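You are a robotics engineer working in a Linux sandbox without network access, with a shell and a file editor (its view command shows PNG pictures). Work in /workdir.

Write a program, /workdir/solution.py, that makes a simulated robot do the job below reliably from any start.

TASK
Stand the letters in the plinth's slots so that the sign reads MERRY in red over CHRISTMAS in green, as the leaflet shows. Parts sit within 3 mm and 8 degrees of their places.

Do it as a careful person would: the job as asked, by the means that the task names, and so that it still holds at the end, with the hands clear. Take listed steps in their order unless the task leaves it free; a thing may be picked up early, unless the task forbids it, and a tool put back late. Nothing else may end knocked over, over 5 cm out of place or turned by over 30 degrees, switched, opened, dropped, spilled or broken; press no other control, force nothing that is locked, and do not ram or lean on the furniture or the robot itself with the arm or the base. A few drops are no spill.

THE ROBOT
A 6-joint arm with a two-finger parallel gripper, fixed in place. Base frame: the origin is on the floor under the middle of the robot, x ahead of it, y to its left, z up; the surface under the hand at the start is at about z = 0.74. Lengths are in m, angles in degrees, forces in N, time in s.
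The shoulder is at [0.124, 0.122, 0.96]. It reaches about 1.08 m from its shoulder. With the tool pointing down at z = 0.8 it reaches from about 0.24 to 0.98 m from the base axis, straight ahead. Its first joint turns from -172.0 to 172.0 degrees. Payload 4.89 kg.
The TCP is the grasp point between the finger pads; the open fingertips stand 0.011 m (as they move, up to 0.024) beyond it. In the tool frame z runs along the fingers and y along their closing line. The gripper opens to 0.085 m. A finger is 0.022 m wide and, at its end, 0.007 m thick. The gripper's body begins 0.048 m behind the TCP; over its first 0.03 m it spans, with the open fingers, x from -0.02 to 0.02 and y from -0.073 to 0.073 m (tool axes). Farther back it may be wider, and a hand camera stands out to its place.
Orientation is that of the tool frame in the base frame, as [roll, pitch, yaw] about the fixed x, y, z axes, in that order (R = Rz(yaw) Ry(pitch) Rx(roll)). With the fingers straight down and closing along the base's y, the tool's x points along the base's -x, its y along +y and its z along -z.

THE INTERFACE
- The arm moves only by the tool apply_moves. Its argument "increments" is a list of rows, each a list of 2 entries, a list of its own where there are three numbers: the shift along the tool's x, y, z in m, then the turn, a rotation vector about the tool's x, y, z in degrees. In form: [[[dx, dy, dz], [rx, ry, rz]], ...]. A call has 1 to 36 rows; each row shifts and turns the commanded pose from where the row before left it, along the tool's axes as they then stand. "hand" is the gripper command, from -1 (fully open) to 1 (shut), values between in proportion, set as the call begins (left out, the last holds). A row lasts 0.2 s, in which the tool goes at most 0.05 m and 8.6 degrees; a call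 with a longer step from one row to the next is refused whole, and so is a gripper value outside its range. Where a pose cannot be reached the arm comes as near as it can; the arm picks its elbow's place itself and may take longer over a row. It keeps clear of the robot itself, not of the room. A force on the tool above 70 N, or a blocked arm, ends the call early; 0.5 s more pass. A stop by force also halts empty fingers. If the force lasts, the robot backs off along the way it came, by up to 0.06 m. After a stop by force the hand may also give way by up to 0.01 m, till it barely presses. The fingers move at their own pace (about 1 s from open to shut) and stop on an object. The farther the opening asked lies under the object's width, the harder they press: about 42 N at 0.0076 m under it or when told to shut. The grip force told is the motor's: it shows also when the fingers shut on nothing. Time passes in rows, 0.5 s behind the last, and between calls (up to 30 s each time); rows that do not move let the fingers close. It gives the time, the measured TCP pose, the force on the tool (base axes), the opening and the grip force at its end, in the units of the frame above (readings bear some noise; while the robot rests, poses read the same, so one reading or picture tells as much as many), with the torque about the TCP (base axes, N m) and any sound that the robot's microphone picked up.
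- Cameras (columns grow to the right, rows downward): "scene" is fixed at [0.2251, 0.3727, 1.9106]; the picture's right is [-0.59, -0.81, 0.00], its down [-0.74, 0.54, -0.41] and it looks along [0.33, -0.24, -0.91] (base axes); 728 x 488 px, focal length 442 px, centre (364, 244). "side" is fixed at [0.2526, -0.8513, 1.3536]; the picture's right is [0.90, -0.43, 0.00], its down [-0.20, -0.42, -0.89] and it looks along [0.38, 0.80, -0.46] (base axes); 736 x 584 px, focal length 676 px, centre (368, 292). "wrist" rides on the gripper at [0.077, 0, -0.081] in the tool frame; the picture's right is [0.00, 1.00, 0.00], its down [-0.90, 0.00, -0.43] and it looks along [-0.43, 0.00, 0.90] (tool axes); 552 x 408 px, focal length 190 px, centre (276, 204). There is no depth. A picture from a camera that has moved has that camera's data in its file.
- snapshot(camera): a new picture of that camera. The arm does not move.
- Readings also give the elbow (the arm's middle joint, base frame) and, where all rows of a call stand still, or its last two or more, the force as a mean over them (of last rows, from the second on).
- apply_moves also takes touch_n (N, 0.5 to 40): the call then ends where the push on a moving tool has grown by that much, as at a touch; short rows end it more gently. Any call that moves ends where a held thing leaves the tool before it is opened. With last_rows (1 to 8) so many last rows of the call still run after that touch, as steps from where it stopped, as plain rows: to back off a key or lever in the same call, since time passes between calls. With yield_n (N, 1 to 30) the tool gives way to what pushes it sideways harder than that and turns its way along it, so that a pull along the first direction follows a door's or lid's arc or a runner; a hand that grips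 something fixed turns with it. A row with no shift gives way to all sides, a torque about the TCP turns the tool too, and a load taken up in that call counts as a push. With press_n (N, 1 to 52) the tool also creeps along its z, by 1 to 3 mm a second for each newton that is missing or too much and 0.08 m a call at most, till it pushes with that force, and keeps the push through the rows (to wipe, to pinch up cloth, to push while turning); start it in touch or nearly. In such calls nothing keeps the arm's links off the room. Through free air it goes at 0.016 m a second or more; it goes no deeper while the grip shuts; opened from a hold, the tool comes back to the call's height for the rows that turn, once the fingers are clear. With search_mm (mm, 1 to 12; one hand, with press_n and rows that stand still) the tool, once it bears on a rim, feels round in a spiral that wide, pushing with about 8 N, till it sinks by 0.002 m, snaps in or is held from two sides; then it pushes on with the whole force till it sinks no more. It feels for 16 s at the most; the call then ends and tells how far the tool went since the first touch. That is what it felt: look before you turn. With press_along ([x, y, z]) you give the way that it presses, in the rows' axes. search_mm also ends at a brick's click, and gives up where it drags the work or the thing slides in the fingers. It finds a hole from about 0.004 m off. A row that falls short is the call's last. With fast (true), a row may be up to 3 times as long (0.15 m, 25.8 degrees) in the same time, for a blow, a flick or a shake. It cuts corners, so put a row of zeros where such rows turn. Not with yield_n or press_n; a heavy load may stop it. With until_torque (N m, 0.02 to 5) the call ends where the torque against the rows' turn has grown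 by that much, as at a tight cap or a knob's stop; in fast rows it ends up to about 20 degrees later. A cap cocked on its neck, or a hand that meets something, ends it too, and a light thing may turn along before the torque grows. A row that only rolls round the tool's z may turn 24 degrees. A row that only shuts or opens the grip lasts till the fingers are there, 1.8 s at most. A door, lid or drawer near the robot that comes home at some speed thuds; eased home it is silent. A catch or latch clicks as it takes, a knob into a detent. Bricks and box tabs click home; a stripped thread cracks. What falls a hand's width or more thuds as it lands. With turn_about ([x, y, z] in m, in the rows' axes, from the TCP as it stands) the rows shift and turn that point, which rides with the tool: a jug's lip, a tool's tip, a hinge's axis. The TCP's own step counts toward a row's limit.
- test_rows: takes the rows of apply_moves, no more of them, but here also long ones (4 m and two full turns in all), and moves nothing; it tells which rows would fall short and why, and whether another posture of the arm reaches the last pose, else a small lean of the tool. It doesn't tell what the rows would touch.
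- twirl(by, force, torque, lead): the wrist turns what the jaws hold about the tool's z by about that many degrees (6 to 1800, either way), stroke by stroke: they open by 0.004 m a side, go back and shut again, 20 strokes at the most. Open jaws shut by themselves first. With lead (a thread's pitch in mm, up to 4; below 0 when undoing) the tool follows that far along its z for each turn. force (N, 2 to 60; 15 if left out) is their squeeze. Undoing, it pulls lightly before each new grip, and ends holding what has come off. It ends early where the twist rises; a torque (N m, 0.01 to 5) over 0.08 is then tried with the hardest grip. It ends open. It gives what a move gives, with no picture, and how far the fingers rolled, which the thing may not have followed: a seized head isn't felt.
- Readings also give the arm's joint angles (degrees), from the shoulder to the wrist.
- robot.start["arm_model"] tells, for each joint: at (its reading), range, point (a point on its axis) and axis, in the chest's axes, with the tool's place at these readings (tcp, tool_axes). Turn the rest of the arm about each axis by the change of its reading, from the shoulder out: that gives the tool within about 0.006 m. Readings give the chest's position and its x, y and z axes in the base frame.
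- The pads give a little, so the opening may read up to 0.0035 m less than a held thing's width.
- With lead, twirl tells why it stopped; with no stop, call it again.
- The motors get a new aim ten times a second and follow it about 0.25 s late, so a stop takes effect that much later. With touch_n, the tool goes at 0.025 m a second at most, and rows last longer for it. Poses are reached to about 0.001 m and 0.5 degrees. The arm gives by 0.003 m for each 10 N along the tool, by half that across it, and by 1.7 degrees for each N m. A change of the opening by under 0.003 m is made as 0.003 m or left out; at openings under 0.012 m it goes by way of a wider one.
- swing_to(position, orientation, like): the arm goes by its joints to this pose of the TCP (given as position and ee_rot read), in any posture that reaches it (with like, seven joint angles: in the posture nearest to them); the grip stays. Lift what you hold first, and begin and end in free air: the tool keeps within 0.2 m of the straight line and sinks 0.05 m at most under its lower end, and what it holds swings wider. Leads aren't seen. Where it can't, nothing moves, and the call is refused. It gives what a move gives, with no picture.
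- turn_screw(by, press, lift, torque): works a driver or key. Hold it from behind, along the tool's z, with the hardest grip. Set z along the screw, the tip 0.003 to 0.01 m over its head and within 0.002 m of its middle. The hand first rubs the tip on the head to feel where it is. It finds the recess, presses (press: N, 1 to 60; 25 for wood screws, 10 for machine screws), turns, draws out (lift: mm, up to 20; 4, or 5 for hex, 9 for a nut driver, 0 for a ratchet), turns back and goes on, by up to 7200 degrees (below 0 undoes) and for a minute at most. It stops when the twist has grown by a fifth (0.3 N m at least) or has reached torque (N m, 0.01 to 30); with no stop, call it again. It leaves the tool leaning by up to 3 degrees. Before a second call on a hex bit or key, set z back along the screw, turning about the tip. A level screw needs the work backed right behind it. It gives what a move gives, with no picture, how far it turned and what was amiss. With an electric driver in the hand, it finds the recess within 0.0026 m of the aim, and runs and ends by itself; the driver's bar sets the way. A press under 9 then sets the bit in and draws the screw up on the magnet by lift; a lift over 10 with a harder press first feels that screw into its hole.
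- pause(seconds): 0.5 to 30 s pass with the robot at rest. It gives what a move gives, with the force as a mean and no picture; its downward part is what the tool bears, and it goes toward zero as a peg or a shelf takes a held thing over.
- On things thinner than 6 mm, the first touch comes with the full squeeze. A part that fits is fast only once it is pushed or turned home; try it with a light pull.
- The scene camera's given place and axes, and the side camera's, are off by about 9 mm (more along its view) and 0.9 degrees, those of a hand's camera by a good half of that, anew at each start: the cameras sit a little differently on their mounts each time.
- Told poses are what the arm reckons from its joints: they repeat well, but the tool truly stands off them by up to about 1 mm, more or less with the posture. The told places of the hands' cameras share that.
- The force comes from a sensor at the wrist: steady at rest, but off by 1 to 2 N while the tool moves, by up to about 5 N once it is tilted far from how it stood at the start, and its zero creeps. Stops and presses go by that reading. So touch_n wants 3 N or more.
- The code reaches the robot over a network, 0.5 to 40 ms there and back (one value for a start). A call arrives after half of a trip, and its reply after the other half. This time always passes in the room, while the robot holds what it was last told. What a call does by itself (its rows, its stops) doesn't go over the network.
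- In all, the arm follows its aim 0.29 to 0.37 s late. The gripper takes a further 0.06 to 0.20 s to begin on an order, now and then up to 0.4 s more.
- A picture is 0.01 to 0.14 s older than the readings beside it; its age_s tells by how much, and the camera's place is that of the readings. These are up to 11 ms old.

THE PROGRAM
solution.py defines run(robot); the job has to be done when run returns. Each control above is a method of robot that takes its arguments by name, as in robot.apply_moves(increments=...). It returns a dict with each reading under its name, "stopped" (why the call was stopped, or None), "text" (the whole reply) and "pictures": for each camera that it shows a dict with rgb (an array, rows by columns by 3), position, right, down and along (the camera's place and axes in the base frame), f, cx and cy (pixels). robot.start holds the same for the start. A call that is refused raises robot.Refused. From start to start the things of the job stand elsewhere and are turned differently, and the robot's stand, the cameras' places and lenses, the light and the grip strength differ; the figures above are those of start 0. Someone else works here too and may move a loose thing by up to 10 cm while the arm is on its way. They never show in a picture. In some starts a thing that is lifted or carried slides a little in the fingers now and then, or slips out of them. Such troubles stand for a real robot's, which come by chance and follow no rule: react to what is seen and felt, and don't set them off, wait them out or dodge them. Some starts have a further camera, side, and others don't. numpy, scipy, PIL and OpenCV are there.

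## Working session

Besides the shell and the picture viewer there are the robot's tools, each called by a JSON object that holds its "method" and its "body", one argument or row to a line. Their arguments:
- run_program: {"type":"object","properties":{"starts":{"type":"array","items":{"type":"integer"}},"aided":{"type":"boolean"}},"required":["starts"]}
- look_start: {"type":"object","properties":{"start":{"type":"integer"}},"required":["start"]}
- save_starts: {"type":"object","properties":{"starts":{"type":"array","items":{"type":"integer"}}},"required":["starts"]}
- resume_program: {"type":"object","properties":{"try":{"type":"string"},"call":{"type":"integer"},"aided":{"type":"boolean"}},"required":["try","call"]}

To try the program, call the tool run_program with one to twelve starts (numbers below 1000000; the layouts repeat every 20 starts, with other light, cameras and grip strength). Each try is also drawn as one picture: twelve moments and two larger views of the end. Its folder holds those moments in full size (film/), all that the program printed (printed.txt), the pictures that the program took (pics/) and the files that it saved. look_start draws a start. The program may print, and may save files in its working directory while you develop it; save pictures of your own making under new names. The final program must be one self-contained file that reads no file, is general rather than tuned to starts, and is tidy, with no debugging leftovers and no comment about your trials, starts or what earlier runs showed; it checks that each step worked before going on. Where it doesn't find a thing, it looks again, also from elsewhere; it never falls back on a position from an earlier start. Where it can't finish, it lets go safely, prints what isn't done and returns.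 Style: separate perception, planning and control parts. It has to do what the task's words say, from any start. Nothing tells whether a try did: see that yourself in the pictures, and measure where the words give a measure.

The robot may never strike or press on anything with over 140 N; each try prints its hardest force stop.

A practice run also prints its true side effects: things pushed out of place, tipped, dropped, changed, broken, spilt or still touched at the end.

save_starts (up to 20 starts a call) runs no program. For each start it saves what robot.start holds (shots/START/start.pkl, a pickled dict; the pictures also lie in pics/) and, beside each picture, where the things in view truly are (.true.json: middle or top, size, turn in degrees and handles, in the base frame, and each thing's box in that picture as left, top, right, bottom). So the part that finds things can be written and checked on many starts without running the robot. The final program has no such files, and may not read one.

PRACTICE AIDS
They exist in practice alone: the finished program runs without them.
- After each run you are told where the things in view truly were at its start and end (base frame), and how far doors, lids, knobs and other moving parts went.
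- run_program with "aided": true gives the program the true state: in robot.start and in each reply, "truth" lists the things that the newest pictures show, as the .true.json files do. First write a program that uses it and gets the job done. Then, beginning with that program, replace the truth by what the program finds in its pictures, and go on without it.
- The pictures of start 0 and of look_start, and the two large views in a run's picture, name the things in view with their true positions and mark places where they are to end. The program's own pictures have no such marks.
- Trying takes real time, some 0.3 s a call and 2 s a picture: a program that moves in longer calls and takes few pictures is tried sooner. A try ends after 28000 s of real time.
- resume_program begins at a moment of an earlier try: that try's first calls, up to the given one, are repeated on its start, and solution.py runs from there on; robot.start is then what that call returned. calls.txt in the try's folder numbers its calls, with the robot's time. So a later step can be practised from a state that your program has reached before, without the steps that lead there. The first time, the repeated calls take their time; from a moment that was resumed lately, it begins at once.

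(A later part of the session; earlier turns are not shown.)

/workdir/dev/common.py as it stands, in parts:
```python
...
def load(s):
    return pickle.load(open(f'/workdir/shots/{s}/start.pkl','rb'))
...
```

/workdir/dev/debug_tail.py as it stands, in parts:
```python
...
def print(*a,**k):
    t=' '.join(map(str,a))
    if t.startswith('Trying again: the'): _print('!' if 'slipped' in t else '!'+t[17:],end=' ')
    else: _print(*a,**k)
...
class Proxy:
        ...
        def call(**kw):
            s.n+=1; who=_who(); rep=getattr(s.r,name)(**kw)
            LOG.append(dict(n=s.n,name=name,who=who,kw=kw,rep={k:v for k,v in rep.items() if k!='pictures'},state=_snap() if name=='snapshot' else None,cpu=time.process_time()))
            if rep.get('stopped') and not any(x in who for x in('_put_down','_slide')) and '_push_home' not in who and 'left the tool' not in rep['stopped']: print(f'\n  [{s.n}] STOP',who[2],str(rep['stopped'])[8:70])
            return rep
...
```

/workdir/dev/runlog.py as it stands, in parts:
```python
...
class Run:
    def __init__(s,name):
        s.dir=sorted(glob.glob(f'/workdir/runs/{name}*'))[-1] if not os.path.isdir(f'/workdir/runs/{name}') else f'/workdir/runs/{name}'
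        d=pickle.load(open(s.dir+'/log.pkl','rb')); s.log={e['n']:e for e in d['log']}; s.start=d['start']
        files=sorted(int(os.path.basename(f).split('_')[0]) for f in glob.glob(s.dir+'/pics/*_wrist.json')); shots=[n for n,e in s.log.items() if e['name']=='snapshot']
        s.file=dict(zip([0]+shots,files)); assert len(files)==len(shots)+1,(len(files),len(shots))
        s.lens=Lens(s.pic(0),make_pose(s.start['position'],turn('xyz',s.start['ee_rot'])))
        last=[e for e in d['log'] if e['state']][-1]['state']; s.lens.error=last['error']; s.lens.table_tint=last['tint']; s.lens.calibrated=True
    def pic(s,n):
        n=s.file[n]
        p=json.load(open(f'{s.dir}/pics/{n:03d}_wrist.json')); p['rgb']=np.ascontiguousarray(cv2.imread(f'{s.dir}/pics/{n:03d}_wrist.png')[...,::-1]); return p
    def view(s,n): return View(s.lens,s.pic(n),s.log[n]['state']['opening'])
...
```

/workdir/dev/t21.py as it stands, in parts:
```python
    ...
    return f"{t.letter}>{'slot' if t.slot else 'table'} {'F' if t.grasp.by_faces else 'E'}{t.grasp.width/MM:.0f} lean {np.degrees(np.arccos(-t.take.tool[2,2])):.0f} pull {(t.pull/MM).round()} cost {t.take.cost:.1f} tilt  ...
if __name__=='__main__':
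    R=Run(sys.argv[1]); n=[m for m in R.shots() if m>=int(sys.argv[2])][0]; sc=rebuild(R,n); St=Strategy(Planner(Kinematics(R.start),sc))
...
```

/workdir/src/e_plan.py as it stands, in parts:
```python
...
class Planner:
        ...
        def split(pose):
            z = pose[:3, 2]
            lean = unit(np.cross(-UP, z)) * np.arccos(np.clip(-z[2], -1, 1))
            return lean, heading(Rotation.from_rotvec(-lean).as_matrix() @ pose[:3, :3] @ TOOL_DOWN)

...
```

View /workdir/runs/023_start71/film.png

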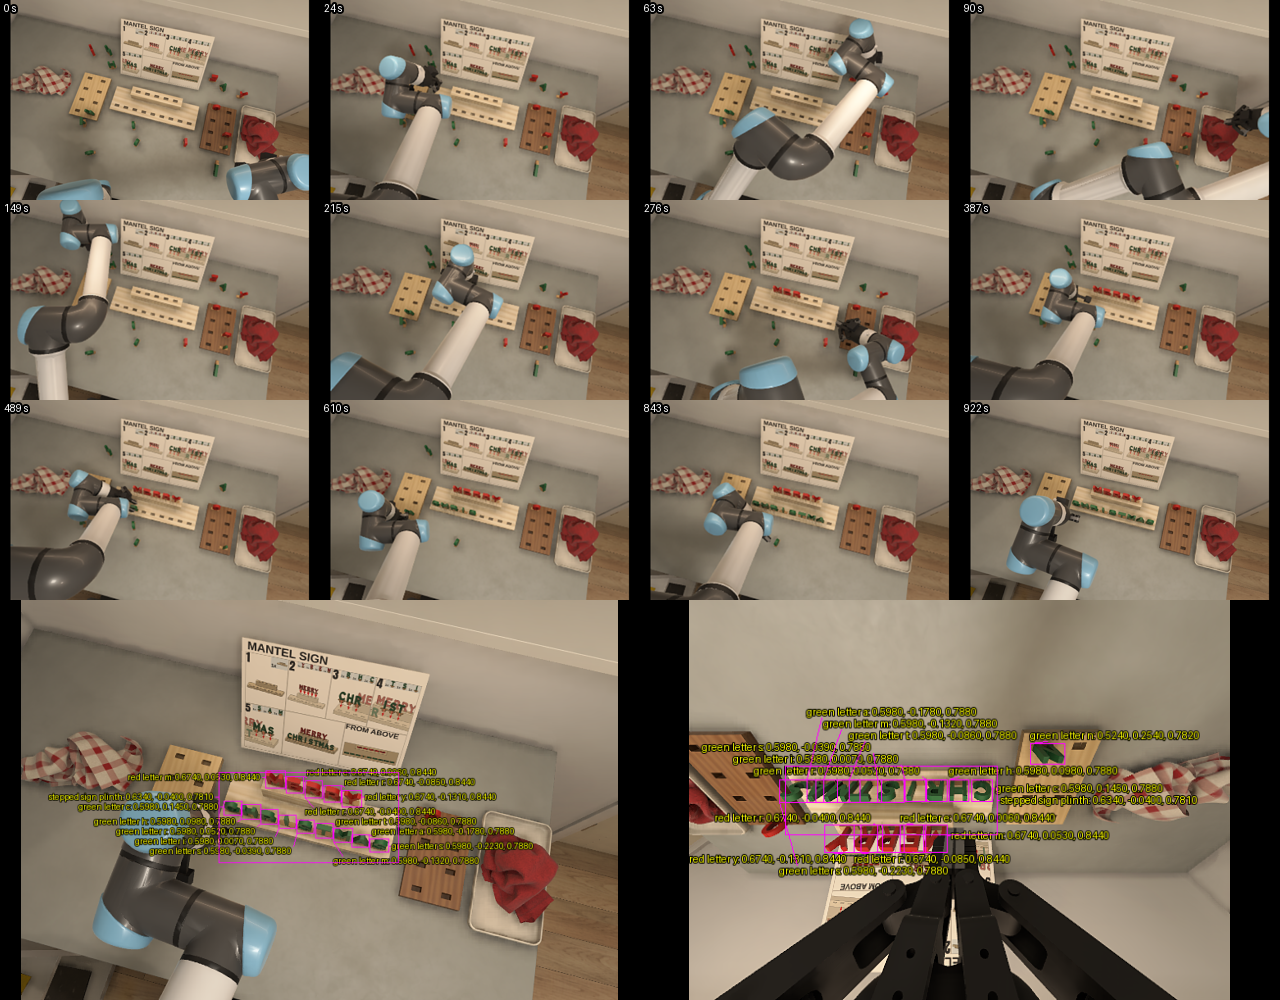

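```bash
cd /workdir; cp solution.py dev/good_023.py; ls runs/023_start71 runs/023_start71/film; ls runs/023_start71/pics | tail -4; cat runs/023_start71/printed.txt
```

```text
runs/023_start71:
calls.txt
film
film.png
pics
printed.txt
solution.py

runs/023_start71/film:
00_0s.png
01_24s.png
02_63s.png
03_90s.png
04_149s.png
05_215s.png
06_276s.png
07_387s.png
08_489s.png
09_610s.png
10_843s.png
11_922s.png
475_wrist.json
475_wrist.png
477_wrist.json
477_wrist.png
Trying again: the green M slipped out of the fingers.
The sign reads MERRY CHRISTMAS.
```

{"method": "run_program", "body": {
  "starts": [76,77,78,79,60,61,62,63,64,65]
}}

```text
start 76: the program ran to its end; ended at 795 s after 384 calls; force stops 0; side effects: none; picture: runs/024_start76/film.png
truly, at the start (base frame, m): red letter m middle [0.557, 0.357, 0.776], turned 67.0 degrees; red letter e middle [0.883, -0.209, 0.776], turned 117.0 degrees; red letter r middle [0.534, -0.122, 0.746], turned -111.0 degrees; red letter r middle [0.684, -0.246, 0.782], turned -90.0 degrees; red letter y middle [1.005, -0.275, 0.776], turned 29.0 degrees; green letter c middle [0.615, 0.264, 0.776], turned -89.0 degrees; green letter h middle [0.565, 0.556, 0.776], turned 151.0 degrees; green letter r middle [0.549, -0.241, 0.776], turned 90.0 degrees; green letter i middle [0.978, -0.174, 0.776], turned -65.0 degrees; green letter s middle [0.904, 0.414, 0.776], turned -165.0 degrees; green letter t middle [0.652, 0.576, 0.776], turned 71.0 degrees; green letter m middle [0.582, 0.191, 0.776], turned -121.0 degrees; green letter a middle [0.658, -0.128, 0.776], turned 5.0 degrees; green letter s middle [0.574, 0.3, 0.776], turned -89.0 degrees; green letter n middle [0.624, 0.404, 0.782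], turned -90.0 degrees; stepped sign plinth middle [0.734, 0.11, 0.781], turned -90.0 degrees
truly, at the end (base frame, m): red letter m middle [0.774, 0.202, 0.844], turned 90.0 degrees; red letter e middle [0.774, 0.156, 0.844], turned -90.0 degrees; red letter r middle [0.774, 0.064, 0.844], turned -90.0 degrees; red letter r middle [0.774, 0.11, 0.844], turned -90.0 degrees; red letter y middle [0.774, 0.018, 0.844], turned 90.0 degrees; green letter c middle [0.698, 0.294, 0.788], turned -90.0 degrees; green letter h middle [0.698, 0.248, 0.788], turned 90.0 degrees; green letter r middle [0.698, 0.202, 0.788], turned -90.0 degrees; green letter i middle [0.698, 0.156, 0.788], turned -90.0 degrees; green letter s middle [0.698, 0.11, 0.788], turned -90.0 degrees; green letter t middle [0.698, 0.064, 0.788], turned 90.0 degrees; green letter m middle [0.698, 0.018, 0.788], turned -90.0 degrees; green letter a middle [0.698, -0.028, 0.788], turned 90.0 degrees; green letter s middle [0.698, -0.074, 0.788], turned -90.0 degrees; stepped sign plinth middle [0.734, 0.11, 0.781], turned -90.0 degrees; green letter n middle [0.624, 0.404, 0.782], turned -90.0 degrees
The sign reads MERRY CHRISTMAS.

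start 77: the program ran to its end; ended at 837 s after 387 calls; force stops 0; side effects: none; picture: runs/024_start77/film.png
truly, at the start (base frame, m): red letter m middle [0.582, 0.282, 0.776], turned -74.0 degrees; red letter e middle [0.634, -0.184, 0.782], turned -90.0 degrees; red letter r middle [0.484, -0.058, 0.776], turned 150.0 degrees; red letter r middle [0.911, -0.254, 0.776], turned 88.0 degrees; red letter y middle [0.784, -0.02, 0.776], turned 13.0 degrees; green letter c middle [0.471, 0.287, 0.776], turned -62.0 degrees; green letter h middle [0.583, 0.554, 0.776], turned 70.0 degrees; green letter r middle [0.977, -0.268, 0.776], turned 88.0 degrees; green letter i middle [0.512, -0.268, 0.776], turned -144.0 degrees; green letter s middle [0.834, 0.551, 0.776], turned 106.0 degrees; green letter t middle [0.573, 0.147, 0.776], turned 20.0 degrees; green letter m middle [0.535, 0.353, 0.776], turned 81.0 degrees; green letter a middle [0.867, -0.229, 0.776], turned -157.0 degrees; green letter s middle [0.787, 0.16, 0.776], turned -116.0 degrees; green letter n middle [0.6, 0.395, 0.782], turned -89.0 degrees; pale letter holder middle [0.69, 0.433, 0.75], turned -89.0 degrees
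truly, at the end (base frame, m): red letter m middle [0.724, 0.202, 0.844], turned -90.0 degrees; red letter e middle [0.724, 0.156, 0.844], turned -90.0 degrees; red letter r middle [0.724, 0.11, 0.844], turned -90.0 degrees; red letter r middle [0.724, 0.064, 0.844], turned -90.0 degrees; red letter y middle [0.724, 0.018, 0.844], turned -90.0 degrees; green letter c middle [0.648, 0.294, 0.788], turned -90.0 degrees; green letter h middle [0.648, 0.248, 0.788], turned -90.0 degrees; green letter r middle [0.648, 0.202, 0.788], turned -90.0 degrees; green letter i middle [0.648, 0.156, 0.788], turned 90.0 degrees; green letter s middle [0.648, 0.11, 0.788], turned -90.0 degrees; green letter t middle [0.648, 0.064, 0.788], turned 90.0 degrees; green letter m middle [0.648, 0.018, 0.788], turned 90.0 degrees; green letter a middle [0.648, -0.028, 0.788], turned -90.0 degrees; green letter s middle [0.648, -0.074, 0.788], turned -90.0 degrees; stepped sign plinth middle [0.684, 0.11, 0.781], turned -90.0 degrees; green letter n middle [0.6, 0.395, 0.782], turned -89.0 degrees
The sign reads MERRY CHRISTMAS.

start 78: the program ran to its end; ended at 994 s after 452 calls; force stops 0; side effects: none; picture: runs/024_start78/film.png
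truly, at the start (base frame, m): red letter m middle [0.536, 0.312, 0.776], turned -154.0 degrees; red letter e middle [0.619, 0.265, 0.776], turned -90.0 degrees; red letter r middle [0.596, 0.067, 0.776], turned -59.0 degrees; red letter r middle [0.511, -0.205, 0.776], turned -164.0 degrees; red letter y middle [0.744, -0.156, 0.782], turned -90.0 degrees; green letter c middle [0.423, 0.505, 0.776], turned -33.0 degrees; green letter h middle [0.949, 0.517, 0.776], turned 137.0 degrees; green letter r middle [0.921, -0.181, 0.776], turned 87.0 degrees; green letter i middle [0.897, -0.099, 0.776], turned 79.0 degrees; green letter s middle [0.591, 0.325, 0.776], turned 97.0 degrees; green letter t middle [0.556, 0.652, 0.776], turned -73.0 degrees; green letter m middle [0.638, 0.636, 0.776], turned 150.0 degrees; green letter a middle [0.881, -0.181, 0.746], turned 29.0 degrees; green letter s middle [0.502, 0.38, 0.776], turned -168.0 degrees; red christmas t-shirt middle [0.725, -0.306, 0.782], its own corners (two of the hem, then the upper outer ends) [[0.718, -0.234, 0.746], [0.736, -0.304, 0.745], [0.625, -0.349, 0.745], [0.805, -0.254, 0.745]], the middle of its top edge [0.71, -0.365, 0.751], 18% lying open; washing tray middle [0.714, -0.302, 0.751], turned 180.0 degrees
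truly, at the end (base frame, m): red letter m middle [0.774, 0.303, 0.844], turned -90.0 degrees; red letter e middle [0.774, 0.256, 0.844], turned -90.0 degrees; red letter r middle [0.774, 0.21, 0.844], turned -90.0 degrees; red letter r middle [0.774, 0.164, 0.844], turned -90.0 degrees; red letter y middle [0.774, 0.118, 0.844], turned -90.0 degrees; green letter c middle [0.698, 0.394, 0.788], turned -89.0 degrees; green letter h middle [0.698, 0.349, 0.788], turned 90.0 degrees; green letter r middle [0.698, 0.303, 0.788], turned -90.0 degrees; green letter i middle [0.698, 0.256, 0.788], turned 90.0 degrees; green letter s middle [0.698, 0.21, 0.788], turned -89.0 degrees; green letter t middle [0.698, 0.165, 0.788], turned 90.0 degrees; green letter m middle [0.698, 0.119, 0.788], turned 90.0 degrees; green letter a middle [0.698, 0.073, 0.788], turned -90.0 degrees; green letter s middle [0.698, 0.026, 0.788], turned -90.0 degrees; stepped sign plinth middle [0.734, 0.21, 0.781], turned -90.0 degrees; red letter o middle [0.804, -0.084, 0.782], turned -90.0 degrees
The sign reads MERRY CHRISTMAS.

start 79: the program ran to its end; ended at 979 s after 425 calls; force stops 0; side effects: none; picture: runs/024_start79/film.png
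truly, at the start (base frame, m): red letter m middle [0.776, 0.585, 0.776], turned 56.0 degrees; red letter e middle [0.563, -0.089, 0.758], turned -169.0 degrees; red letter r middle [0.483, -0.06, 0.776], turned 39.0 degrees; red letter r middle [0.51, -0.169, 0.776], turned 94.0 degrees; red letter y middle [0.92, -0.198, 0.776], turned -53.0 degrees; green letter c middle [0.498, 0.502, 0.776], turned 153.0 degrees; green letter h middle [0.465, 0.327, 0.776], turned 157.0 degrees; green letter r middle [0.469, -0.243, 0.776], turned -153.0 degrees; green letter i middle [0.575, -0.208, 0.782], turned -91.0 degrees; green letter s middle [0.512, 0.179, 0.776], turned 176.0 degrees; green letter t middle [0.902, 0.499, 0.776], turned 145.0 degrees; green letter m middle [0.785, 0.281, 0.776], turned 47.0 degrees; green letter a middle [0.859, -0.167, 0.755], turned -28.0 degrees; green letter s middle [0.563, 0.228, 0.776], turned 91.0 degrees; green letter n middle [0.574, 0.454, 0.782], turned -90.0 degrees
truly, at the end (base frame, m): red letter m middle [0.722, 0.253, 0.844], turned -90.0 degrees; red letter e middle [0.723, 0.207, 0.844], turned -89.0 degrees; red letter r middle [0.723, 0.115, 0.844], turned -90.0 degrees; red letter r middle [0.723, 0.161, 0.844], turned -90.0 degrees; red letter y middle [0.723, 0.069, 0.844], turned 90.0 degrees; green letter c middle [0.646, 0.344, 0.788], turned -90.0 degrees; green letter h middle [0.646, 0.298, 0.788], turned -89.0 degrees; green letter r middle [0.646, 0.252, 0.788], turned -90.0 degrees; green letter i middle [0.647, 0.206, 0.788], turned 90.0 degrees; green letter s middle [0.648, -0.024, 0.788], turned -90.0 degrees; green letter t middle [0.647, 0.114, 0.788], turned -89.0 degrees; green letter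 m middle [0.647, 0.068, 0.788], turned -90.0 degrees; green letter a middle [0.648, 0.022, 0.788], turned -90.0 degrees; green letter s middle [0.647, 0.16, 0.788], turned -90.0 degrees; stepped sign plinth middle [0.683, 0.16, 0.781], turned -90.0 degrees; red letter o middle [0.756, -0.138, 0.782], turned -91.0 degrees
The sign reads MERRY CHRISTMAS.

start 60: the program ran to its end; ended at 991 s after 458 calls; force stops 0; side effects: none; picture: runs/024_start60/film.png
truly, at the start (base frame, m): red letter m middle [0.812, 0.368, 0.776], turned 91.0 degrees; red letter e middle [0.584, -0.234, 0.782], turned -90.0 degrees; red letter r middle [0.457, -0.261, 0.776], turned 95.0 degrees; red letter r middle [0.838, -0.375, 0.776], turned -144.0 degrees; red letter y middle [0.644, -0.306, 0.782], turned -90.0 degrees; green letter c middle [0.495, 0.193, 0.776], turned -157.0 degrees; green letter h middle [0.36, 0.218, 0.776], turned -91.0 degrees; green letter r middle [0.845, -0.214, 0.776], turned 132.0 degrees; green letter i middle [0.527, -0.136, 0.746], turned 53.0 degrees; green letter s middle [0.506, 0.097, 0.776], turned -20.0 degrees; green letter t middle [0.402, 0.377, 0.776], turned 62.0 degrees; green letter m middle [0.676, 0.524, 0.75], turned 176.0 degrees; green letter a middle [0.79, -0.251, 0.776], turned -31.0 degrees; green letter s middle [0.809, 0.44, 0.776], turned -18.0 degrees; dark letter holder middle [0.614, -0.27, 0.75], turned -90.0 degrees; red letter o middle [0.704, -0.234, 0.782], turned -90.0 degrees
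truly, at the end (base frame, m): red letter m middle [0.674, 0.152, 0.844], turned 90.0 degrees; red letter e middle [0.674, 0.106, 0.844], turned -90.0 degrees; red letter r middle [0.674, 0.014, 0.844], turned -90.0 degrees; red letter r middle [0.674, 0.06, 0.844], turned -90.0 degrees; red letter y middle [0.674, -0.032, 0.844], turned 90.0 degrees; green letter c middle [0.598, 0.245, 0.788], turned -90.0 degrees; green letter h middle [0.598, 0.198, 0.788], turned 90.0 degrees; green letter r middle [0.598, 0.153, 0.788], turned -90.0 degrees; green letter i middle [0.598, 0.106, 0.788], turned 90.0 degrees; green letter s middle [0.598, -0.124, 0.788], turned -90.0 degrees; green letter t middle [0.598, 0.015, 0.788], turned 90.0 degrees; green letter m middle [0.598, -0.031, 0.788], turned -90.0 degrees; green letter a middle [0.598, -0.078, 0.788], turned 90.0 degrees; green letter s middle [0.598, 0.06, 0.788], turned -90.0 degrees; stepped sign plinth middle [0.634, 0.06, 0.781], turned -90.0 degrees; green letter n middle [0.524, 0.354, 0.782], turned -90.0 degrees
Trying again: the green M is not where it was.
The sign reads MERRY CHRISTMAS.

start 61: the program ran to its end; ended at 818 s after 385 calls; force stops 0; side effects: none; picture: runs/024_start61/film.png
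truly, at the start (base frame, m): red letter m middle [0.73, 0.317, 0.776], turned 53.0 degrees; red letter e middle [0.584, -0.134, 0.782], turned -90.0 degrees; red letter r middle [0.461, -0.053, 0.776], turned -33.0 degrees; red letter r middle [0.87, -0.262, 0.776], turned -97.0 degrees; red letter y middle [0.585, -0.081, 0.776], turned -174.0 degrees; green letter c middle [0.785, 0.617, 0.776], turned -165.0 degrees; green letter h middle [0.585, 0.63, 0.751], turned -5.0 degrees; green letter r middle [0.819, -0.108, 0.776], turned -92.0 degrees; green letter i middle [0.466, -0.2, 0.776], turned -101.0 degrees; green letter s middle [0.438, 0.512, 0.776], turned -158.0 degrees; green letter t middle [0.794, 0.436, 0.776], turned -142.0 degrees; green letter m middle [0.481, 0.16, 0.776], turned 123.0 degrees; green letter a middle [0.864, -0.116, 0.776], turned -38.0 degrees; green letter s middle [0.464, 0.274, 0.776], turned 106.0 degrees; stepped sign plinth middle [0.634, 0.16, 0.781], turned -90.0 degrees; green letter n middle [0.524, 0.454, 0.782], turned -90.0 degrees
truly, at the end (base frame, m): red letter m middle [0.674, 0.252, 0.844], turned 90.0 degrees; red letter e middle [0.674, 0.206, 0.844], turned -90.0 degrees; red letter r middle [0.674, 0.114, 0.844], turned -90.0 degrees; red letter r middle [0.674, 0.16, 0.844], turned -90.0 degrees; red letter y middle [0.674, 0.068, 0.844], turned 90.0 degrees; green letter c middle [0.598, 0.344, 0.788], turned -90.0 degrees; green letter h middle [0.598, 0.298, 0.788], turned 90.0 degrees; green letter r middle [0.598, 0.252, 0.788], turned -90.0 degrees; green letter i middle [0.598, 0.206, 0.788], turned -90.0 degrees; green letter s middle [0.598, -0.024, 0.788], turned -90.0 degrees; green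 letter t middle [0.598, 0.114, 0.788], turned -90.0 degrees; green letter m middle [0.598, 0.068, 0.788], turned 90.0 degrees; green letter a middle [0.598, 0.022, 0.788], turned -90.0 degrees; green letter s middle [0.598, 0.16, 0.788], turned -90.0 degrees; stepped sign plinth middle [0.634, 0.16, 0.781], turned -90.0 degrees; red letter o middle [0.704, -0.134, 0.782], turned -90.0 degrees
The sign reads MERRY CHRISTMAS.

start 62: the program ran to its end; ended at 826 s after 381 calls; force stops 0; side effects: none; picture: runs/024_start62/film.png
truly, at the start (base frame, m): red letter m middle [0.543, 0.521, 0.776], turned -108.0 degrees; red letter e middle [0.408, -0.369, 0.776], turned -87.0 degrees; red letter r middle [0.487, -0.06, 0.776], turned 67.0 degrees; red letter r middle [0.772, -0.204, 0.776], turned 179.0 degrees; red letter y middle [0.883, -0.274, 0.776], turned 129.0 degrees; green letter c middle [0.765, 0.473, 0.776], turned 0.0 degrees; green letter h middle [0.769, 0.559, 0.776], turned 103.0 degrees; green letter r middle [0.803, -0.363, 0.776], turned 173.0 degrees; green letter i middle [0.554, -0.185, 0.776], turned 162.0 degrees; green letter s middle [0.483, 0.276, 0.776], turned -153.0 degrees; green letter t middle [0.424, 0.4, 0.776], turned -143.0 degrees; green letter m middle [0.491, 0.144, 0.776], turned -92.0 degrees; green letter a middle [0.753, -0.063, 0.776], turned -58.0 degrees; green letter s middle [0.877, 0.396, 0.776], turned 42.0 degrees; stepped sign plinth middle [0.634, 0.06, 0.781], turned -90.0 degrees; red letter o middle [0.704, -0.234, 0.782], turned -90.0 degrees
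truly, at the end (base frame, m): red letter m middle [0.674, 0.152, 0.844], turned -90.0 degrees; red letter e middle [0.674, 0.106, 0.844], turned -90.0 degrees; red letter r middle [0.674, 0.014, 0.844], turned -90.0 degrees; red letter r middle [0.674, 0.06, 0.844], turned -90.0 degrees; red letter y middle [0.674, -0.032, 0.844], turned -90.0 degrees; green letter c middle [0.598, 0.244, 0.788], turned -90.0 degrees; green letter h middle [0.598, 0.198, 0.788], turned -90.0 degrees; green letter r middle [0.598, 0.152, 0.788], turned -90.0 degrees; green letter i middle [0.598, 0.106, 0.788], turned -90.0 degrees; green letter s middle [0.598, -0.124, 0.788], turned -90.0 degrees; green letter t middle [0.598, 0.014, 0.788], turned -90.0 degrees; green letter m middle [0.598, -0.032, 0.788], turned 90.0 degrees; green letter a middle [0.598, -0.078, 0.788], turned 90.0 degrees; green letter s middle [0.598, 0.06, 0.788], turned -90.0 degrees; stepped sign plinth middle [0.634, 0.06, 0.781], turned -90.0 degrees; green letter n middle [0.524, 0.354, 0.782], turned -90.0 degrees
The sign reads MERRY CHRISTMAS.

start 63: the program ran to its end; ended at 855 s after 389 calls; force stops 0; side effects: none; picture: runs/024_start63/film.png
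truly, at the start (base frame, m): red letter m middle [0.946, 0.418, 0.776], turned 145.0 degrees; red letter e middle [0.895, -0.135, 0.776], turned -175.0 degrees; red letter r middle [0.626, 0.088, 0.776], turned -66.0 degrees; red letter r middle [0.874, -0.18, 0.776], turned 121.0 degrees; red letter y middle [0.54, -0.221, 0.776], turned 110.0 degrees; green letter c middle [0.573, 0.253, 0.776], turned 165.0 degrees; green letter h middle [0.546, 0.339, 0.776], turned -12.0 degrees; green letter r middle [0.804, -0.206, 0.782], turned -90.0 degrees; green letter i middle [0.532, -0.171, 0.776], turned 4.0 degrees; green letter s middle [0.609, 0.153, 0.776], turned 46.0 degrees; green letter t middle [0.61, 0.369, 0.776], turned -76.0 degrees; green letter m middle [0.555, 0.377, 0.776], turned 164.0 degrees; green letter a middle [0.956, -0.183, 0.776], turned -101.0 degrees; green letter s middle [0.668, 0.604, 0.776], turned -147.0 degrees; green letter n middle [0.624, 0.454, 0.782], turned -90.0 degrees; stepped sign plinth middle [0.734, 0.16, 0.781], turned -90.0 degrees
truly, at the end (base frame, m): red letter m middle [0.774, 0.252, 0.844], turned 90.0 degrees; red letter e middle [0.774, 0.206, 0.844], turned -90.0 degrees; red letter r middle [0.774, 0.114, 0.844], turned -90.0 degrees; red letter r middle [0.773, 0.16, 0.844], turned -90.0 degrees; red letter y middle [0.774, 0.068, 0.844], turned 90.0 degrees; green letter c middle [0.698, 0.344, 0.788], turned -90.0 degrees; green letter h middle [0.698, 0.298, 0.788], turned -90.0 degrees; green letter r middle [0.698, 0.252, 0.788], turned -90.0 degrees; green letter i middle [0.698, 0.206, 0.788], turned -90.0 degrees; green letter s middle [0.698, -0.024, 0.788], turned -90.0 degrees; green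 letter t middle [0.698, 0.114, 0.788], turned -90.0 degrees; green letter m middle [0.698, 0.068, 0.788], turned 90.0 degrees; green letter a middle [0.698, 0.022, 0.788], turned -90.0 degrees; green letter s middle [0.697, 0.16, 0.788], turned -90.0 degrees; stepped sign plinth middle [0.734, 0.16, 0.781], turned -90.0 degrees; red letter o middle [0.804, -0.134, 0.782], turned -90.0 degrees
The sign reads MERRY CHRISTMAS.

start 64: the program ran to its end; ended at 872 s after 404 calls; force stops 0; side effects: none; picture: runs/024_start64/film.png
truly, at the start (base frame, m): red letter m middle [0.809, 0.511, 0.776], turned 79.0 degrees; red letter e middle [0.807, -0.064, 0.776], turned -85.0 degrees; red letter r middle [0.474, 0.077, 0.776], turned 78.0 degrees; red letter r middle [0.5, -0.179, 0.759], turned -77.0 degrees; red letter y middle [0.848, -0.029, 0.776], turned -97.0 degrees; green letter c middle [0.4, 0.52, 0.776], turned 34.0 degrees; green letter h middle [0.537, 0.731, 0.776], turned -92.0 degrees; green letter r middle [0.71, -0.136, 0.782], turned -78.0 degrees; green letter i middle [0.729, 0.094, 0.776], turned 76.0 degrees; green letter s middle [0.854, 0.536, 0.776], turned -140.0 degrees; green letter t middle [0.512, 0.256, 0.776], turned 169.0 degrees; green letter m middle [0.522, 0.387, 0.776], turned 101.0 degrees; green letter a middle [0.861, -0.081, 0.776], turned 26.0 degrees; green letter s middle [0.382, 0.425, 0.776], turned 139.0 degrees; green letter n middle [0.506, 0.484, 0.782], turned -92.0 degrees
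truly, at the end (base frame, m): red letter m middle [0.674, 0.302, 0.844], turned -90.0 degrees; red letter e middle [0.674, 0.256, 0.844], turned -90.0 degrees; red letter r middle [0.674, 0.21, 0.844], turned -90.0 degrees; red letter r middle [0.674, 0.164, 0.844], turned -90.0 degrees; red letter y middle [0.674, 0.118, 0.844], turned -90.0 degrees; green letter c middle [0.598, 0.394, 0.788], turned -90.0 degrees; green letter h middle [0.598, 0.348, 0.788], turned -90.0 degrees; green letter r middle [0.598, 0.302, 0.788], turned -90.0 degrees; green letter i middle [0.598, 0.256, 0.788], turned -90.0 degrees; green letter s middle [0.598, 0.21, 0.788], turned -90.0 degrees; green letter t middle [0.598, 0.164, 0.788], turned 90.0 degrees; green letter m middle [0.598, 0.118, 0.788], turned -90.0 degrees; green letter a middle [0.598, 0.072, 0.788], turned -90.0 degrees; green letter s middle [0.598, 0.026, 0.788], turned -90.0 degrees; stepped sign plinth middle [0.634, 0.21, 0.781], turned -90.0 degrees; red letter o middle [0.695, -0.066, 0.782], turned -78.0 degrees
The sign reads MERRY CHRISTMAS.

start 65: the program ran to its end; ended at 4059 s after 2130 calls; force stops 0; side effects: none; picture: runs/024_start65/film.png
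truly, at the start (base frame, m): red letter m middle [0.518, 0.691, 0.776], turned -23.0 degrees; red letter e middle [0.48, -0.11, 0.776], turned 15.0 degrees; red letter r middle [0.531, 0.161, 0.776], turned -108.0 degrees; red letter r middle [0.952, -0.071, 0.776], turned 160.0 degrees; red letter y middle [0.853, -0.038, 0.776], turned 38.0 degrees; green letter c middle [0.824, 0.75, 0.776], turned 41.0 degrees; green letter h middle [0.49, 0.418, 0.776], turned -143.0 degrees; green letter r middle [0.78, 0.078, 0.776], turned 52.0 degrees; green letter i middle [0.577, -0.108, 0.782], turned -88.0 degrees; green letter s middle [0.548, 0.382, 0.776], turned -120.0 degrees; green letter t middle [0.488, 0.286, 0.776], turned 78.0 degrees; green letter m middle [0.781, 0.433, 0.776], turned -120.0 degrees; green letter a middle [0.896, -0.142, 0.776], turned -81.0 degrees; green letter s middle [0.883, 0.523, 0.776], turned 37.0 degrees
truly, at the end (base frame, m): red letter m middle [0.722, 0.352, 0.844], turned -90.0 degrees; red letter e middle [0.722, 0.307, 0.844], turned -90.0 degrees; red letter r middle [0.723, 0.214, 0.844], turned -90.0 degrees; red letter r middle [0.439, 0.265, 0.746], turned -146.0 degrees; red letter y middle [0.723, 0.169, 0.844], turned 90.0 degrees; green letter c middle [0.646, 0.444, 0.788], turned -90.0 degrees; green letter h middle [0.646, 0.398, 0.788], turned -90.0 degrees; green letter r middle [0.646, 0.352, 0.788], turned -90.0 degrees; green letter i middle [0.646, 0.306, 0.788], turned 90.0 degrees; green letter s middle [0.647, 0.26, 0.788], turned -90.0 degrees; green letter t middle [0.647, 0.214, 0.788], turned 90.0 degrees; green letter m middle [0.647, 0.168, 0.788], turned 90.0 degrees; green letter a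 middle [0.648, 0.122, 0.788], turned -90.0 degrees; green letter s middle [0.648, 0.076, 0.788], turned -90.0 degrees; stepped sign plinth middle [0.683, 0.26, 0.781], turned -90.0 degrees; dark letter holder middle [0.666, -0.068, 0.75], turned -88.0 degrees
Trying again: the red R slipped out of the fingers.
Trying again: the red R slipped out of the fingers.
Trying again: the green R slipped out of the fingers.
Trying again: the red E did not go into its slot.
Trying again: the plinth is not where it was.
Trying again: the plinth is not where it was.
Trying again: the plinth is not where it was.
Trying again: the plinth is not where it was.
Trying again: the plinth is not where it was.
Trying again: the plinth is not where it was.
Trying again: the plinth is not where it was.
Trying again: the plinth is not where it was.
Trying again: the plinth is not where it was.
Trying again: the plinth is not where it was.
Trying again: the plinth is not where it was.
Trying again: the plinth is not where it was.
Trying again: the plinth is not where it was.
Trying again: the plinth is not where it was.
Trying again: the plinth is not where it was.
Trying again: the plinth is not where it was.
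Trying again: the plinth is not where it was.
Trying again: the plinth is not where it was.
Trying again: the plinth is not where it was.
Trying again: the plinth is not where it was.
Trying again: the plinth is not where it was.
Trying again: the plinth is not where it was.
Trying again: the plinth is not where it was.
Trying again: the plinth is not where it was.
Trying again: the plinth is not where it was.
Trying again: the plinth is not where it was.
Trying again: the plinth is not where it was.
Trying again: the plinth is not where it was.
Trying again: the plinth is not where it was.
Trying again: the plinth is not where it was.
Trying again: the plinth is not where it was.
Trying again: the plinth is not where it was.
Trying again: the red R slipped out of the fingers.
Trying again: the red R slipped out of the fingers.
Not in place: red R
```

View /workdir/runs/024_start65/film.png

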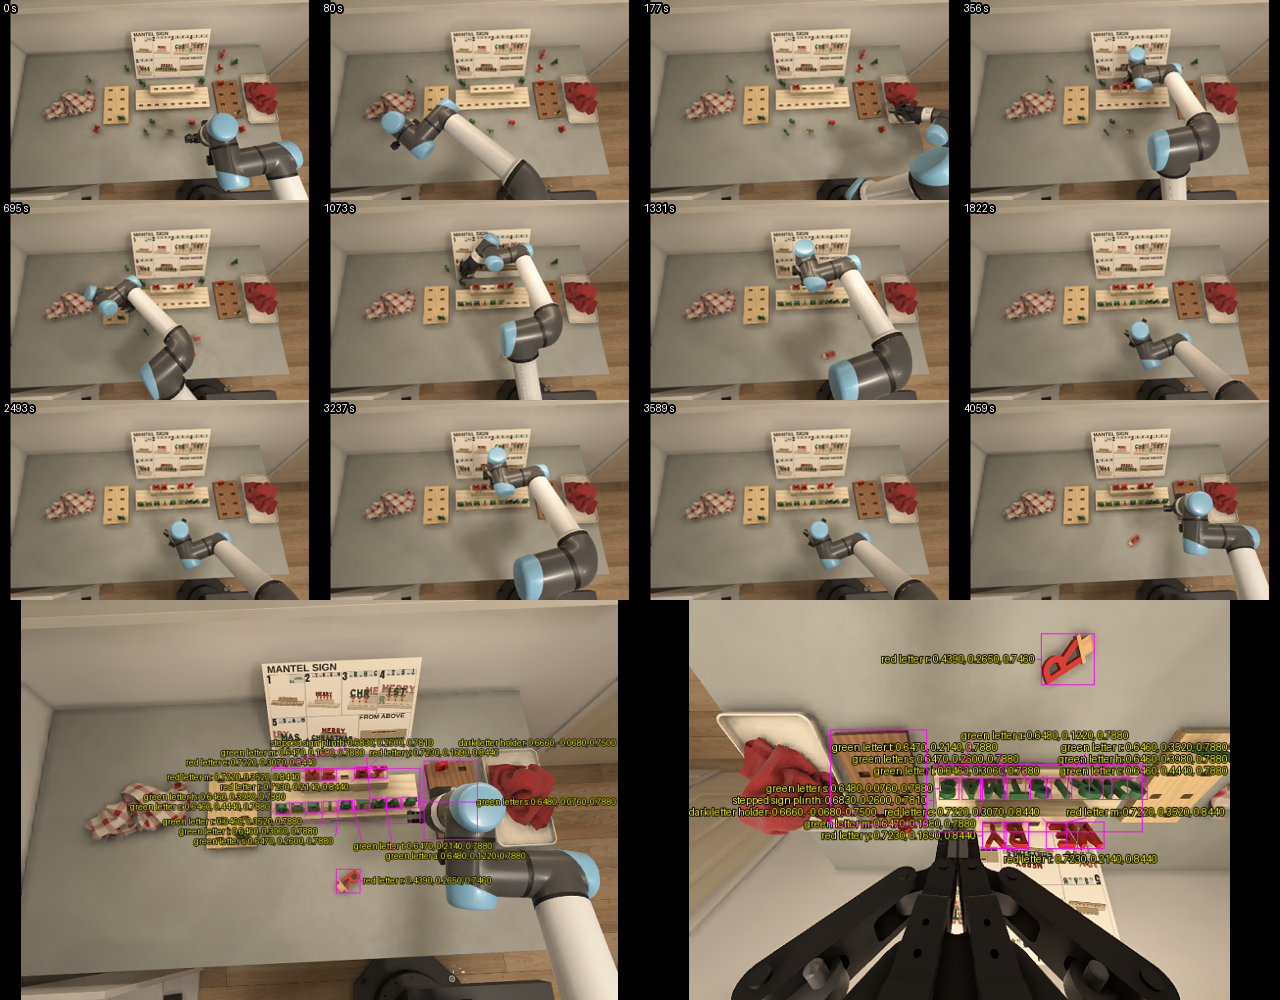

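```bash
cd /workdir; cmp solution.py dev/good_023.py && echo same; ls runs/024_start65; ls runs/024_start65/pics | wc -l; head -3 runs/024_start65/calls.txt; sed -n '100,620p' runs/024_start65/calls.txt | awk '{printf "%s%s ", ($4=="snapshot"?"P":""), ($4=="snapshot"?$1:".")}' | fold -w 200; cat dev/mkresume.py; cat dev/x2.py; cat dev/t27.py
```

```text
same
calls.txt
film
film.png
pics
printed.txt
solution.py
1478
1 2.2 s apply_moves
2 4.3 s apply_moves
3 4.3 s snapshot
. . . . . P105 . P107 . . . . . P113 . P115 . . P118 . . . . . . . P126 . P128 . P130 . P132 . P134 . P136 . P138 . P140 . P142 . P144 . P146 . P148 . . P151 . . . . . P157 . . P160 . . . . . P166 . P
168 . P170 . . . . . P176 . P178 . P180 . P182 . . P185 . . . . . . . . . . . P197 . P199 . . . P203 . . . . . . . . . . . P215 . . . . . . . . . . . P227 . P229 . . P232 . . . . . . . . . . . P244 . 
P246 . . P249 . . . . . . . P257 . P259 . P261 . P263 . P265 . P267 . P269 . P271 . P273 . P275 . P277 . P279 . . P282 . . . . . P288 . P290 . . . . . P296 . P298 . . P301 . . . . . P307 . P309 . . . 
. . P315 . P317 . . P320 . . . . . P326 . P328 . . . . . P334 . P336 . . P339 . . . . . P345 . P347 . . . . . P353 . P355 . . . P359 . . . . . . . P367 . P369 . P371 . P373 . P375 . P377 . P379 . P381
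 . P383 . P385 . P387 . P389 . . P392 . . . . . . . . . . . P404 . P406 . . P409 . . . . . . . . . . . P421 . P423 . . P426 . . . . . P432 . P434 . . . . . P440 . P442 . . P445 . . . . . P451 . P453 .
 . . . . P459 . P461 . . P464 . . . . . P470 . P472 . . . . . P478 . P480 . . P483 . . . . . P489 . P491 . . . . . P497 . P499 . . . P503 . . . . . . P510 . P512 . . . . . P518 . P520 . . P523 . . . .
 . P529 . P531 . . . . . P537 . P539 . . P542 . . . . . . . . . . . P554 . P556 . . . P560 . . . . . P566 . P568 . . . . . . . P576 . . P579 . P581 . P583 . P585 . P587 . P589 . P591 . P593 . P595 . P
597 . . P600 . P602 . P604 . P606 . . P609 . . . . . P615 . P617 . . . """mkresume.py RUN PIC_CALL body.py -> solution.py; body defines experiment(robot, job)"""
from runlog import *
import base64,zlib
name,n,body=sys.argv[1],int(sys.argv[2]),sys.argv[3]
R=Run(name); st=R.log[n]['state']; p=R.pic(0); p['rgb']=p['rgb'][::1,::1]*0+100
start={k:v for k,v in R.start.items() if k!='truth'}; start['pictures']={'wrist':p}
extra=[e.get('clutter') for m,e in R.log.items() if m<=n and e.get('clutter')]
blob=base64.b64encode(zlib.compress(pickle.dumps((start,st,extra[-1] if extra else None)))).decode()
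open('/workdir/solution.py','w').write(open('/workdir/dev/sol.py').read()+'STRESS=0;MAXDROPS=0\n'+open('/workdir/dev/debug_tail.py').read()+f'''
import base64,zlib
np.set_printoptions(precision=2,suppress=True,linewidth=200)
def _run(p):
    start,st,extra=pickle.loads(zlib.decompress(base64.b64decode("{blob}")))
    now=p.start; p.start=start; job=Job(p); arm,sc=job.arm,job.scene
    arm.reply=now; arm.aim=arm.pose; arm.lens.error=st['error']; arm.lens.table_tint=st['tint']; arm.lens.calibrated=True
    sc.letters=[Letter(c,ch,q,None if k is None else SLOTS[k]) for c,ch,q,k in st['letters']]; sc.place_plinth(st['plinth']); sc.place_leaflet(st['leaflet'])
    if extra:
        corners,height,bare,sc.heaps=extra; c=sc.clutter=Clutter(corners[0],corners[1],sc.table); c.height,c.bare=height,bare
        c._fields=[c._spread(c.height>below+1e-4) for below in np.r_[0,c.LEVELS[:-1]]]
    experiment(p,job,st)
'''+open(body).read())
def experiment(p,job,st):
    slot=[s for s in job.scene.empty_slots if s.colour[0]+s.char==WHO][0]
    job._fill(slot); print(slot in job.scene.empty_slots)
    for e in LOG:
        if '_slide' in e['who'] and '_approach' not in e['who']: print(e['n'],np.round(e['rep']['position'],4).tolist(),e['rep']['ft_force'],(e['rep']['stopped'] or '')[:40])
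import pickle,sys,numpy as np
from runlog import *
d=pickle.load(open(f'/workdir/runs/{sys.argv[1]}/log.pkl','rb')); last={}
for e in d['log']:
    t=e['rep'].get('truth') or []; t=t['things'] if isinstance(t,dict) else t
    for x in t:
        if x['name'] in sys.argv[2:] and (x['name'] not in last or np.abs(np.array(x['centre'])-last[x['name']]).max()>0.0015):
            last[x['name']]=np.array(x['centre']); print(e['n'],e['who'][1:3],x['name'][-8:],x['centre'],x['yaw'],x['tilt'],x['foot_top_z'])
    if e['state'] and '_approach' in e['who']:
        for c,ch,p,k in e['state']['letters']:
            if f'{c} letter {ch.lower()}'==sys.argv[2]: print('    believed',e['n'],to_world(p,np.array([0,0,0.0365])).round(3),'normal',p[:3,1].round(2))
```

```bash
cd /workdir/dev; export OMP_NUM_THREADS=1 OPENBLAS_NUM_THREADS=1; cat > mont.py <<'EOF'
"""mont.py RUNDIR call... -> viz/mont.png"""
import sys,glob,os,cv2,json,numpy as np
class Pics:
    def __init__(s,name):
        s.dir='/workdir/runs/'+name
        files=sorted(int(os.path.basename(f).split('_')[0]) for f in glob.glob(s.dir+'/pics/*_wrist.json'))
        s.shots=[int(l.split()[0]) for l in open(s.dir+'/calls.txt') if 'snapshot' in l]
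        s.time={int(l.split()[0]):float(l.split()[1]) for l in open(s.dir+'/calls.txt')}
        s.file=dict(zip([0]+s.shots,files)); s.n=(len(files),len(s.shots))
    def pic(s,n):
        n=s.file[n]; p=json.load(open(f'{s.dir}/pics/{n:03d}_wrist.json')); p['rgb']=np.ascontiguousarray(cv2.imread(f'{s.dir}/pics/{n:03d}_wrist.png')[...,::-1]); return p
if __name__=='__main__':
    P=Pics(sys.argv[1]); print(P.n); ims=[]
    for n in map(int,sys.argv[2:]):
        p=P.pic(n); im=cv2.resize(p['rgb'][...,::-1],None,fx=0.75,fy=0.75,interpolation=cv2.INTER_AREA).copy(); cv2.putText(im,f"{n} {np.round(p['position'],2)}",(4,16),0,0.5,(0,255,255),1); ims.append(im)
    while len(ims)%4: ims.append(ims[0]*0)
    cv2.imwrite('/workdir/viz/mont.png',np.vstack([np.hstack(ims[i:i+4]) for i in range(0,len(ims),4)]))
EOF
python3 mont.py 024_start65 118 126 130 148 151 157 160 166 168 170 176 178 182 185 197 199; sed -n '116,300p' ../runs/024_start65/calls.txt | awk '{printf "%s:%s%s ",$1,int($2),($4=="snapshot"?"P":"")}' | fold -w 220
```

```text
(737, 736)
116:230 117:233 118:233P 119:236 120:238 121:239 122:241 123:246 124:247 125:250 126:250P 127:252 128:252P 129:254 130:254P 131:257 132:257P 133:262 134:262P 135:263 136:263P 137:265 138:265P 139:270 140:270P 141:271 142
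:271P 143:274 144:274P 145:279 146:279P 147:284 148:284P 149:286 150:291 151:291P 152:295 153:296 154:297 155:299 156:302 157:302P 158:316 159:317 160:317P 161:322 162:324 163:325 164:327 165:329 166:329P 167:337 168:337
P 169:343 170:343P 171:351 172:353 173:354 174:356 175:358 176:358P 177:363 178:363P 179:369 180:369P 181:375 182:375P 183:379 184:385 185:385P 186:388 187:390 188:390 189:393 190:397 191:401 192:403 193:404 194:406 195:
410 196:415 197:415P 198:421 199:421P 200:425 201:433 202:434 203:434P 204:437 205:439 206:440 207:442 208:445 209:449 210:451 211:453 212:455 213:457 214:460 215:460P 216:465 217:467 218:468 219:470 220:475 221:479 222:
480 223:482 224:484 225:486 226:488 227:488P 228:494 229:494P 230:496 231:501 232:501P 233:506 234:507 235:508 236:510 237:515 238:518 239:521 240:522 241:525 242:527 243:528 244:528P 245:535 246:535P 247:536 248:542 249
:542P 250:545 251:547 252:548 253:550 254:552 255:554 256:557 257:557P 258:560 259:560P 260:562 261:562P 262:566 263:566P 264:567 265:567P 266:570 267:570P 268:573 269:573P 270:576 271:576P 272:578 273:578P 274:580 275:5
80P 276:585 277:585P 278:591 279:591P 280:593 281:596 282:596P 283:600 284:601 285:602 286:604 287:608 288:608P 289:611 290:611P 291:616 292:618 293:620 294:621 295:625 296:625P 297:631 298:631P 299:633 300:637 
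```

View /workdir/viz/mont.png

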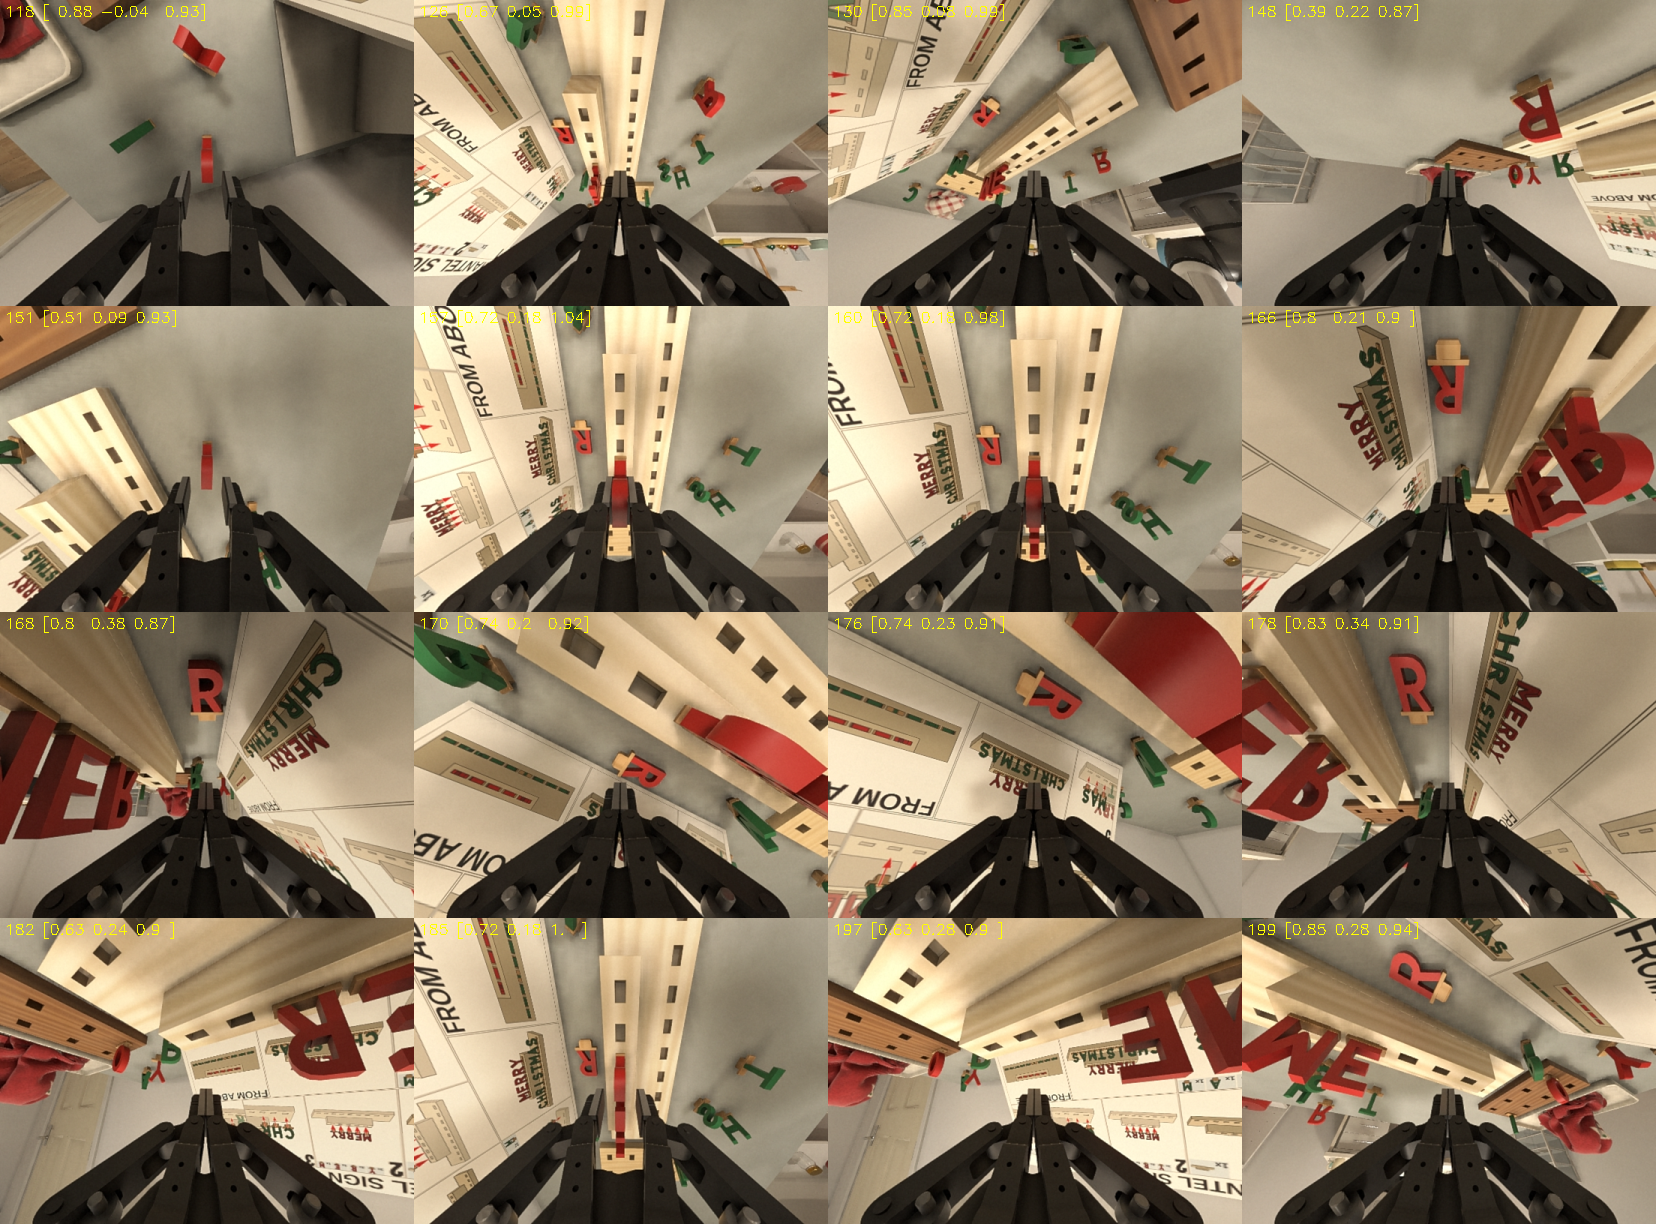

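```bash
cd /workdir/dev; python3 mont.py 024_start65 203 215 227 229 232 244 246 249 257 261 277 279 282 288 296 301
```

```text
(737, 736)
```

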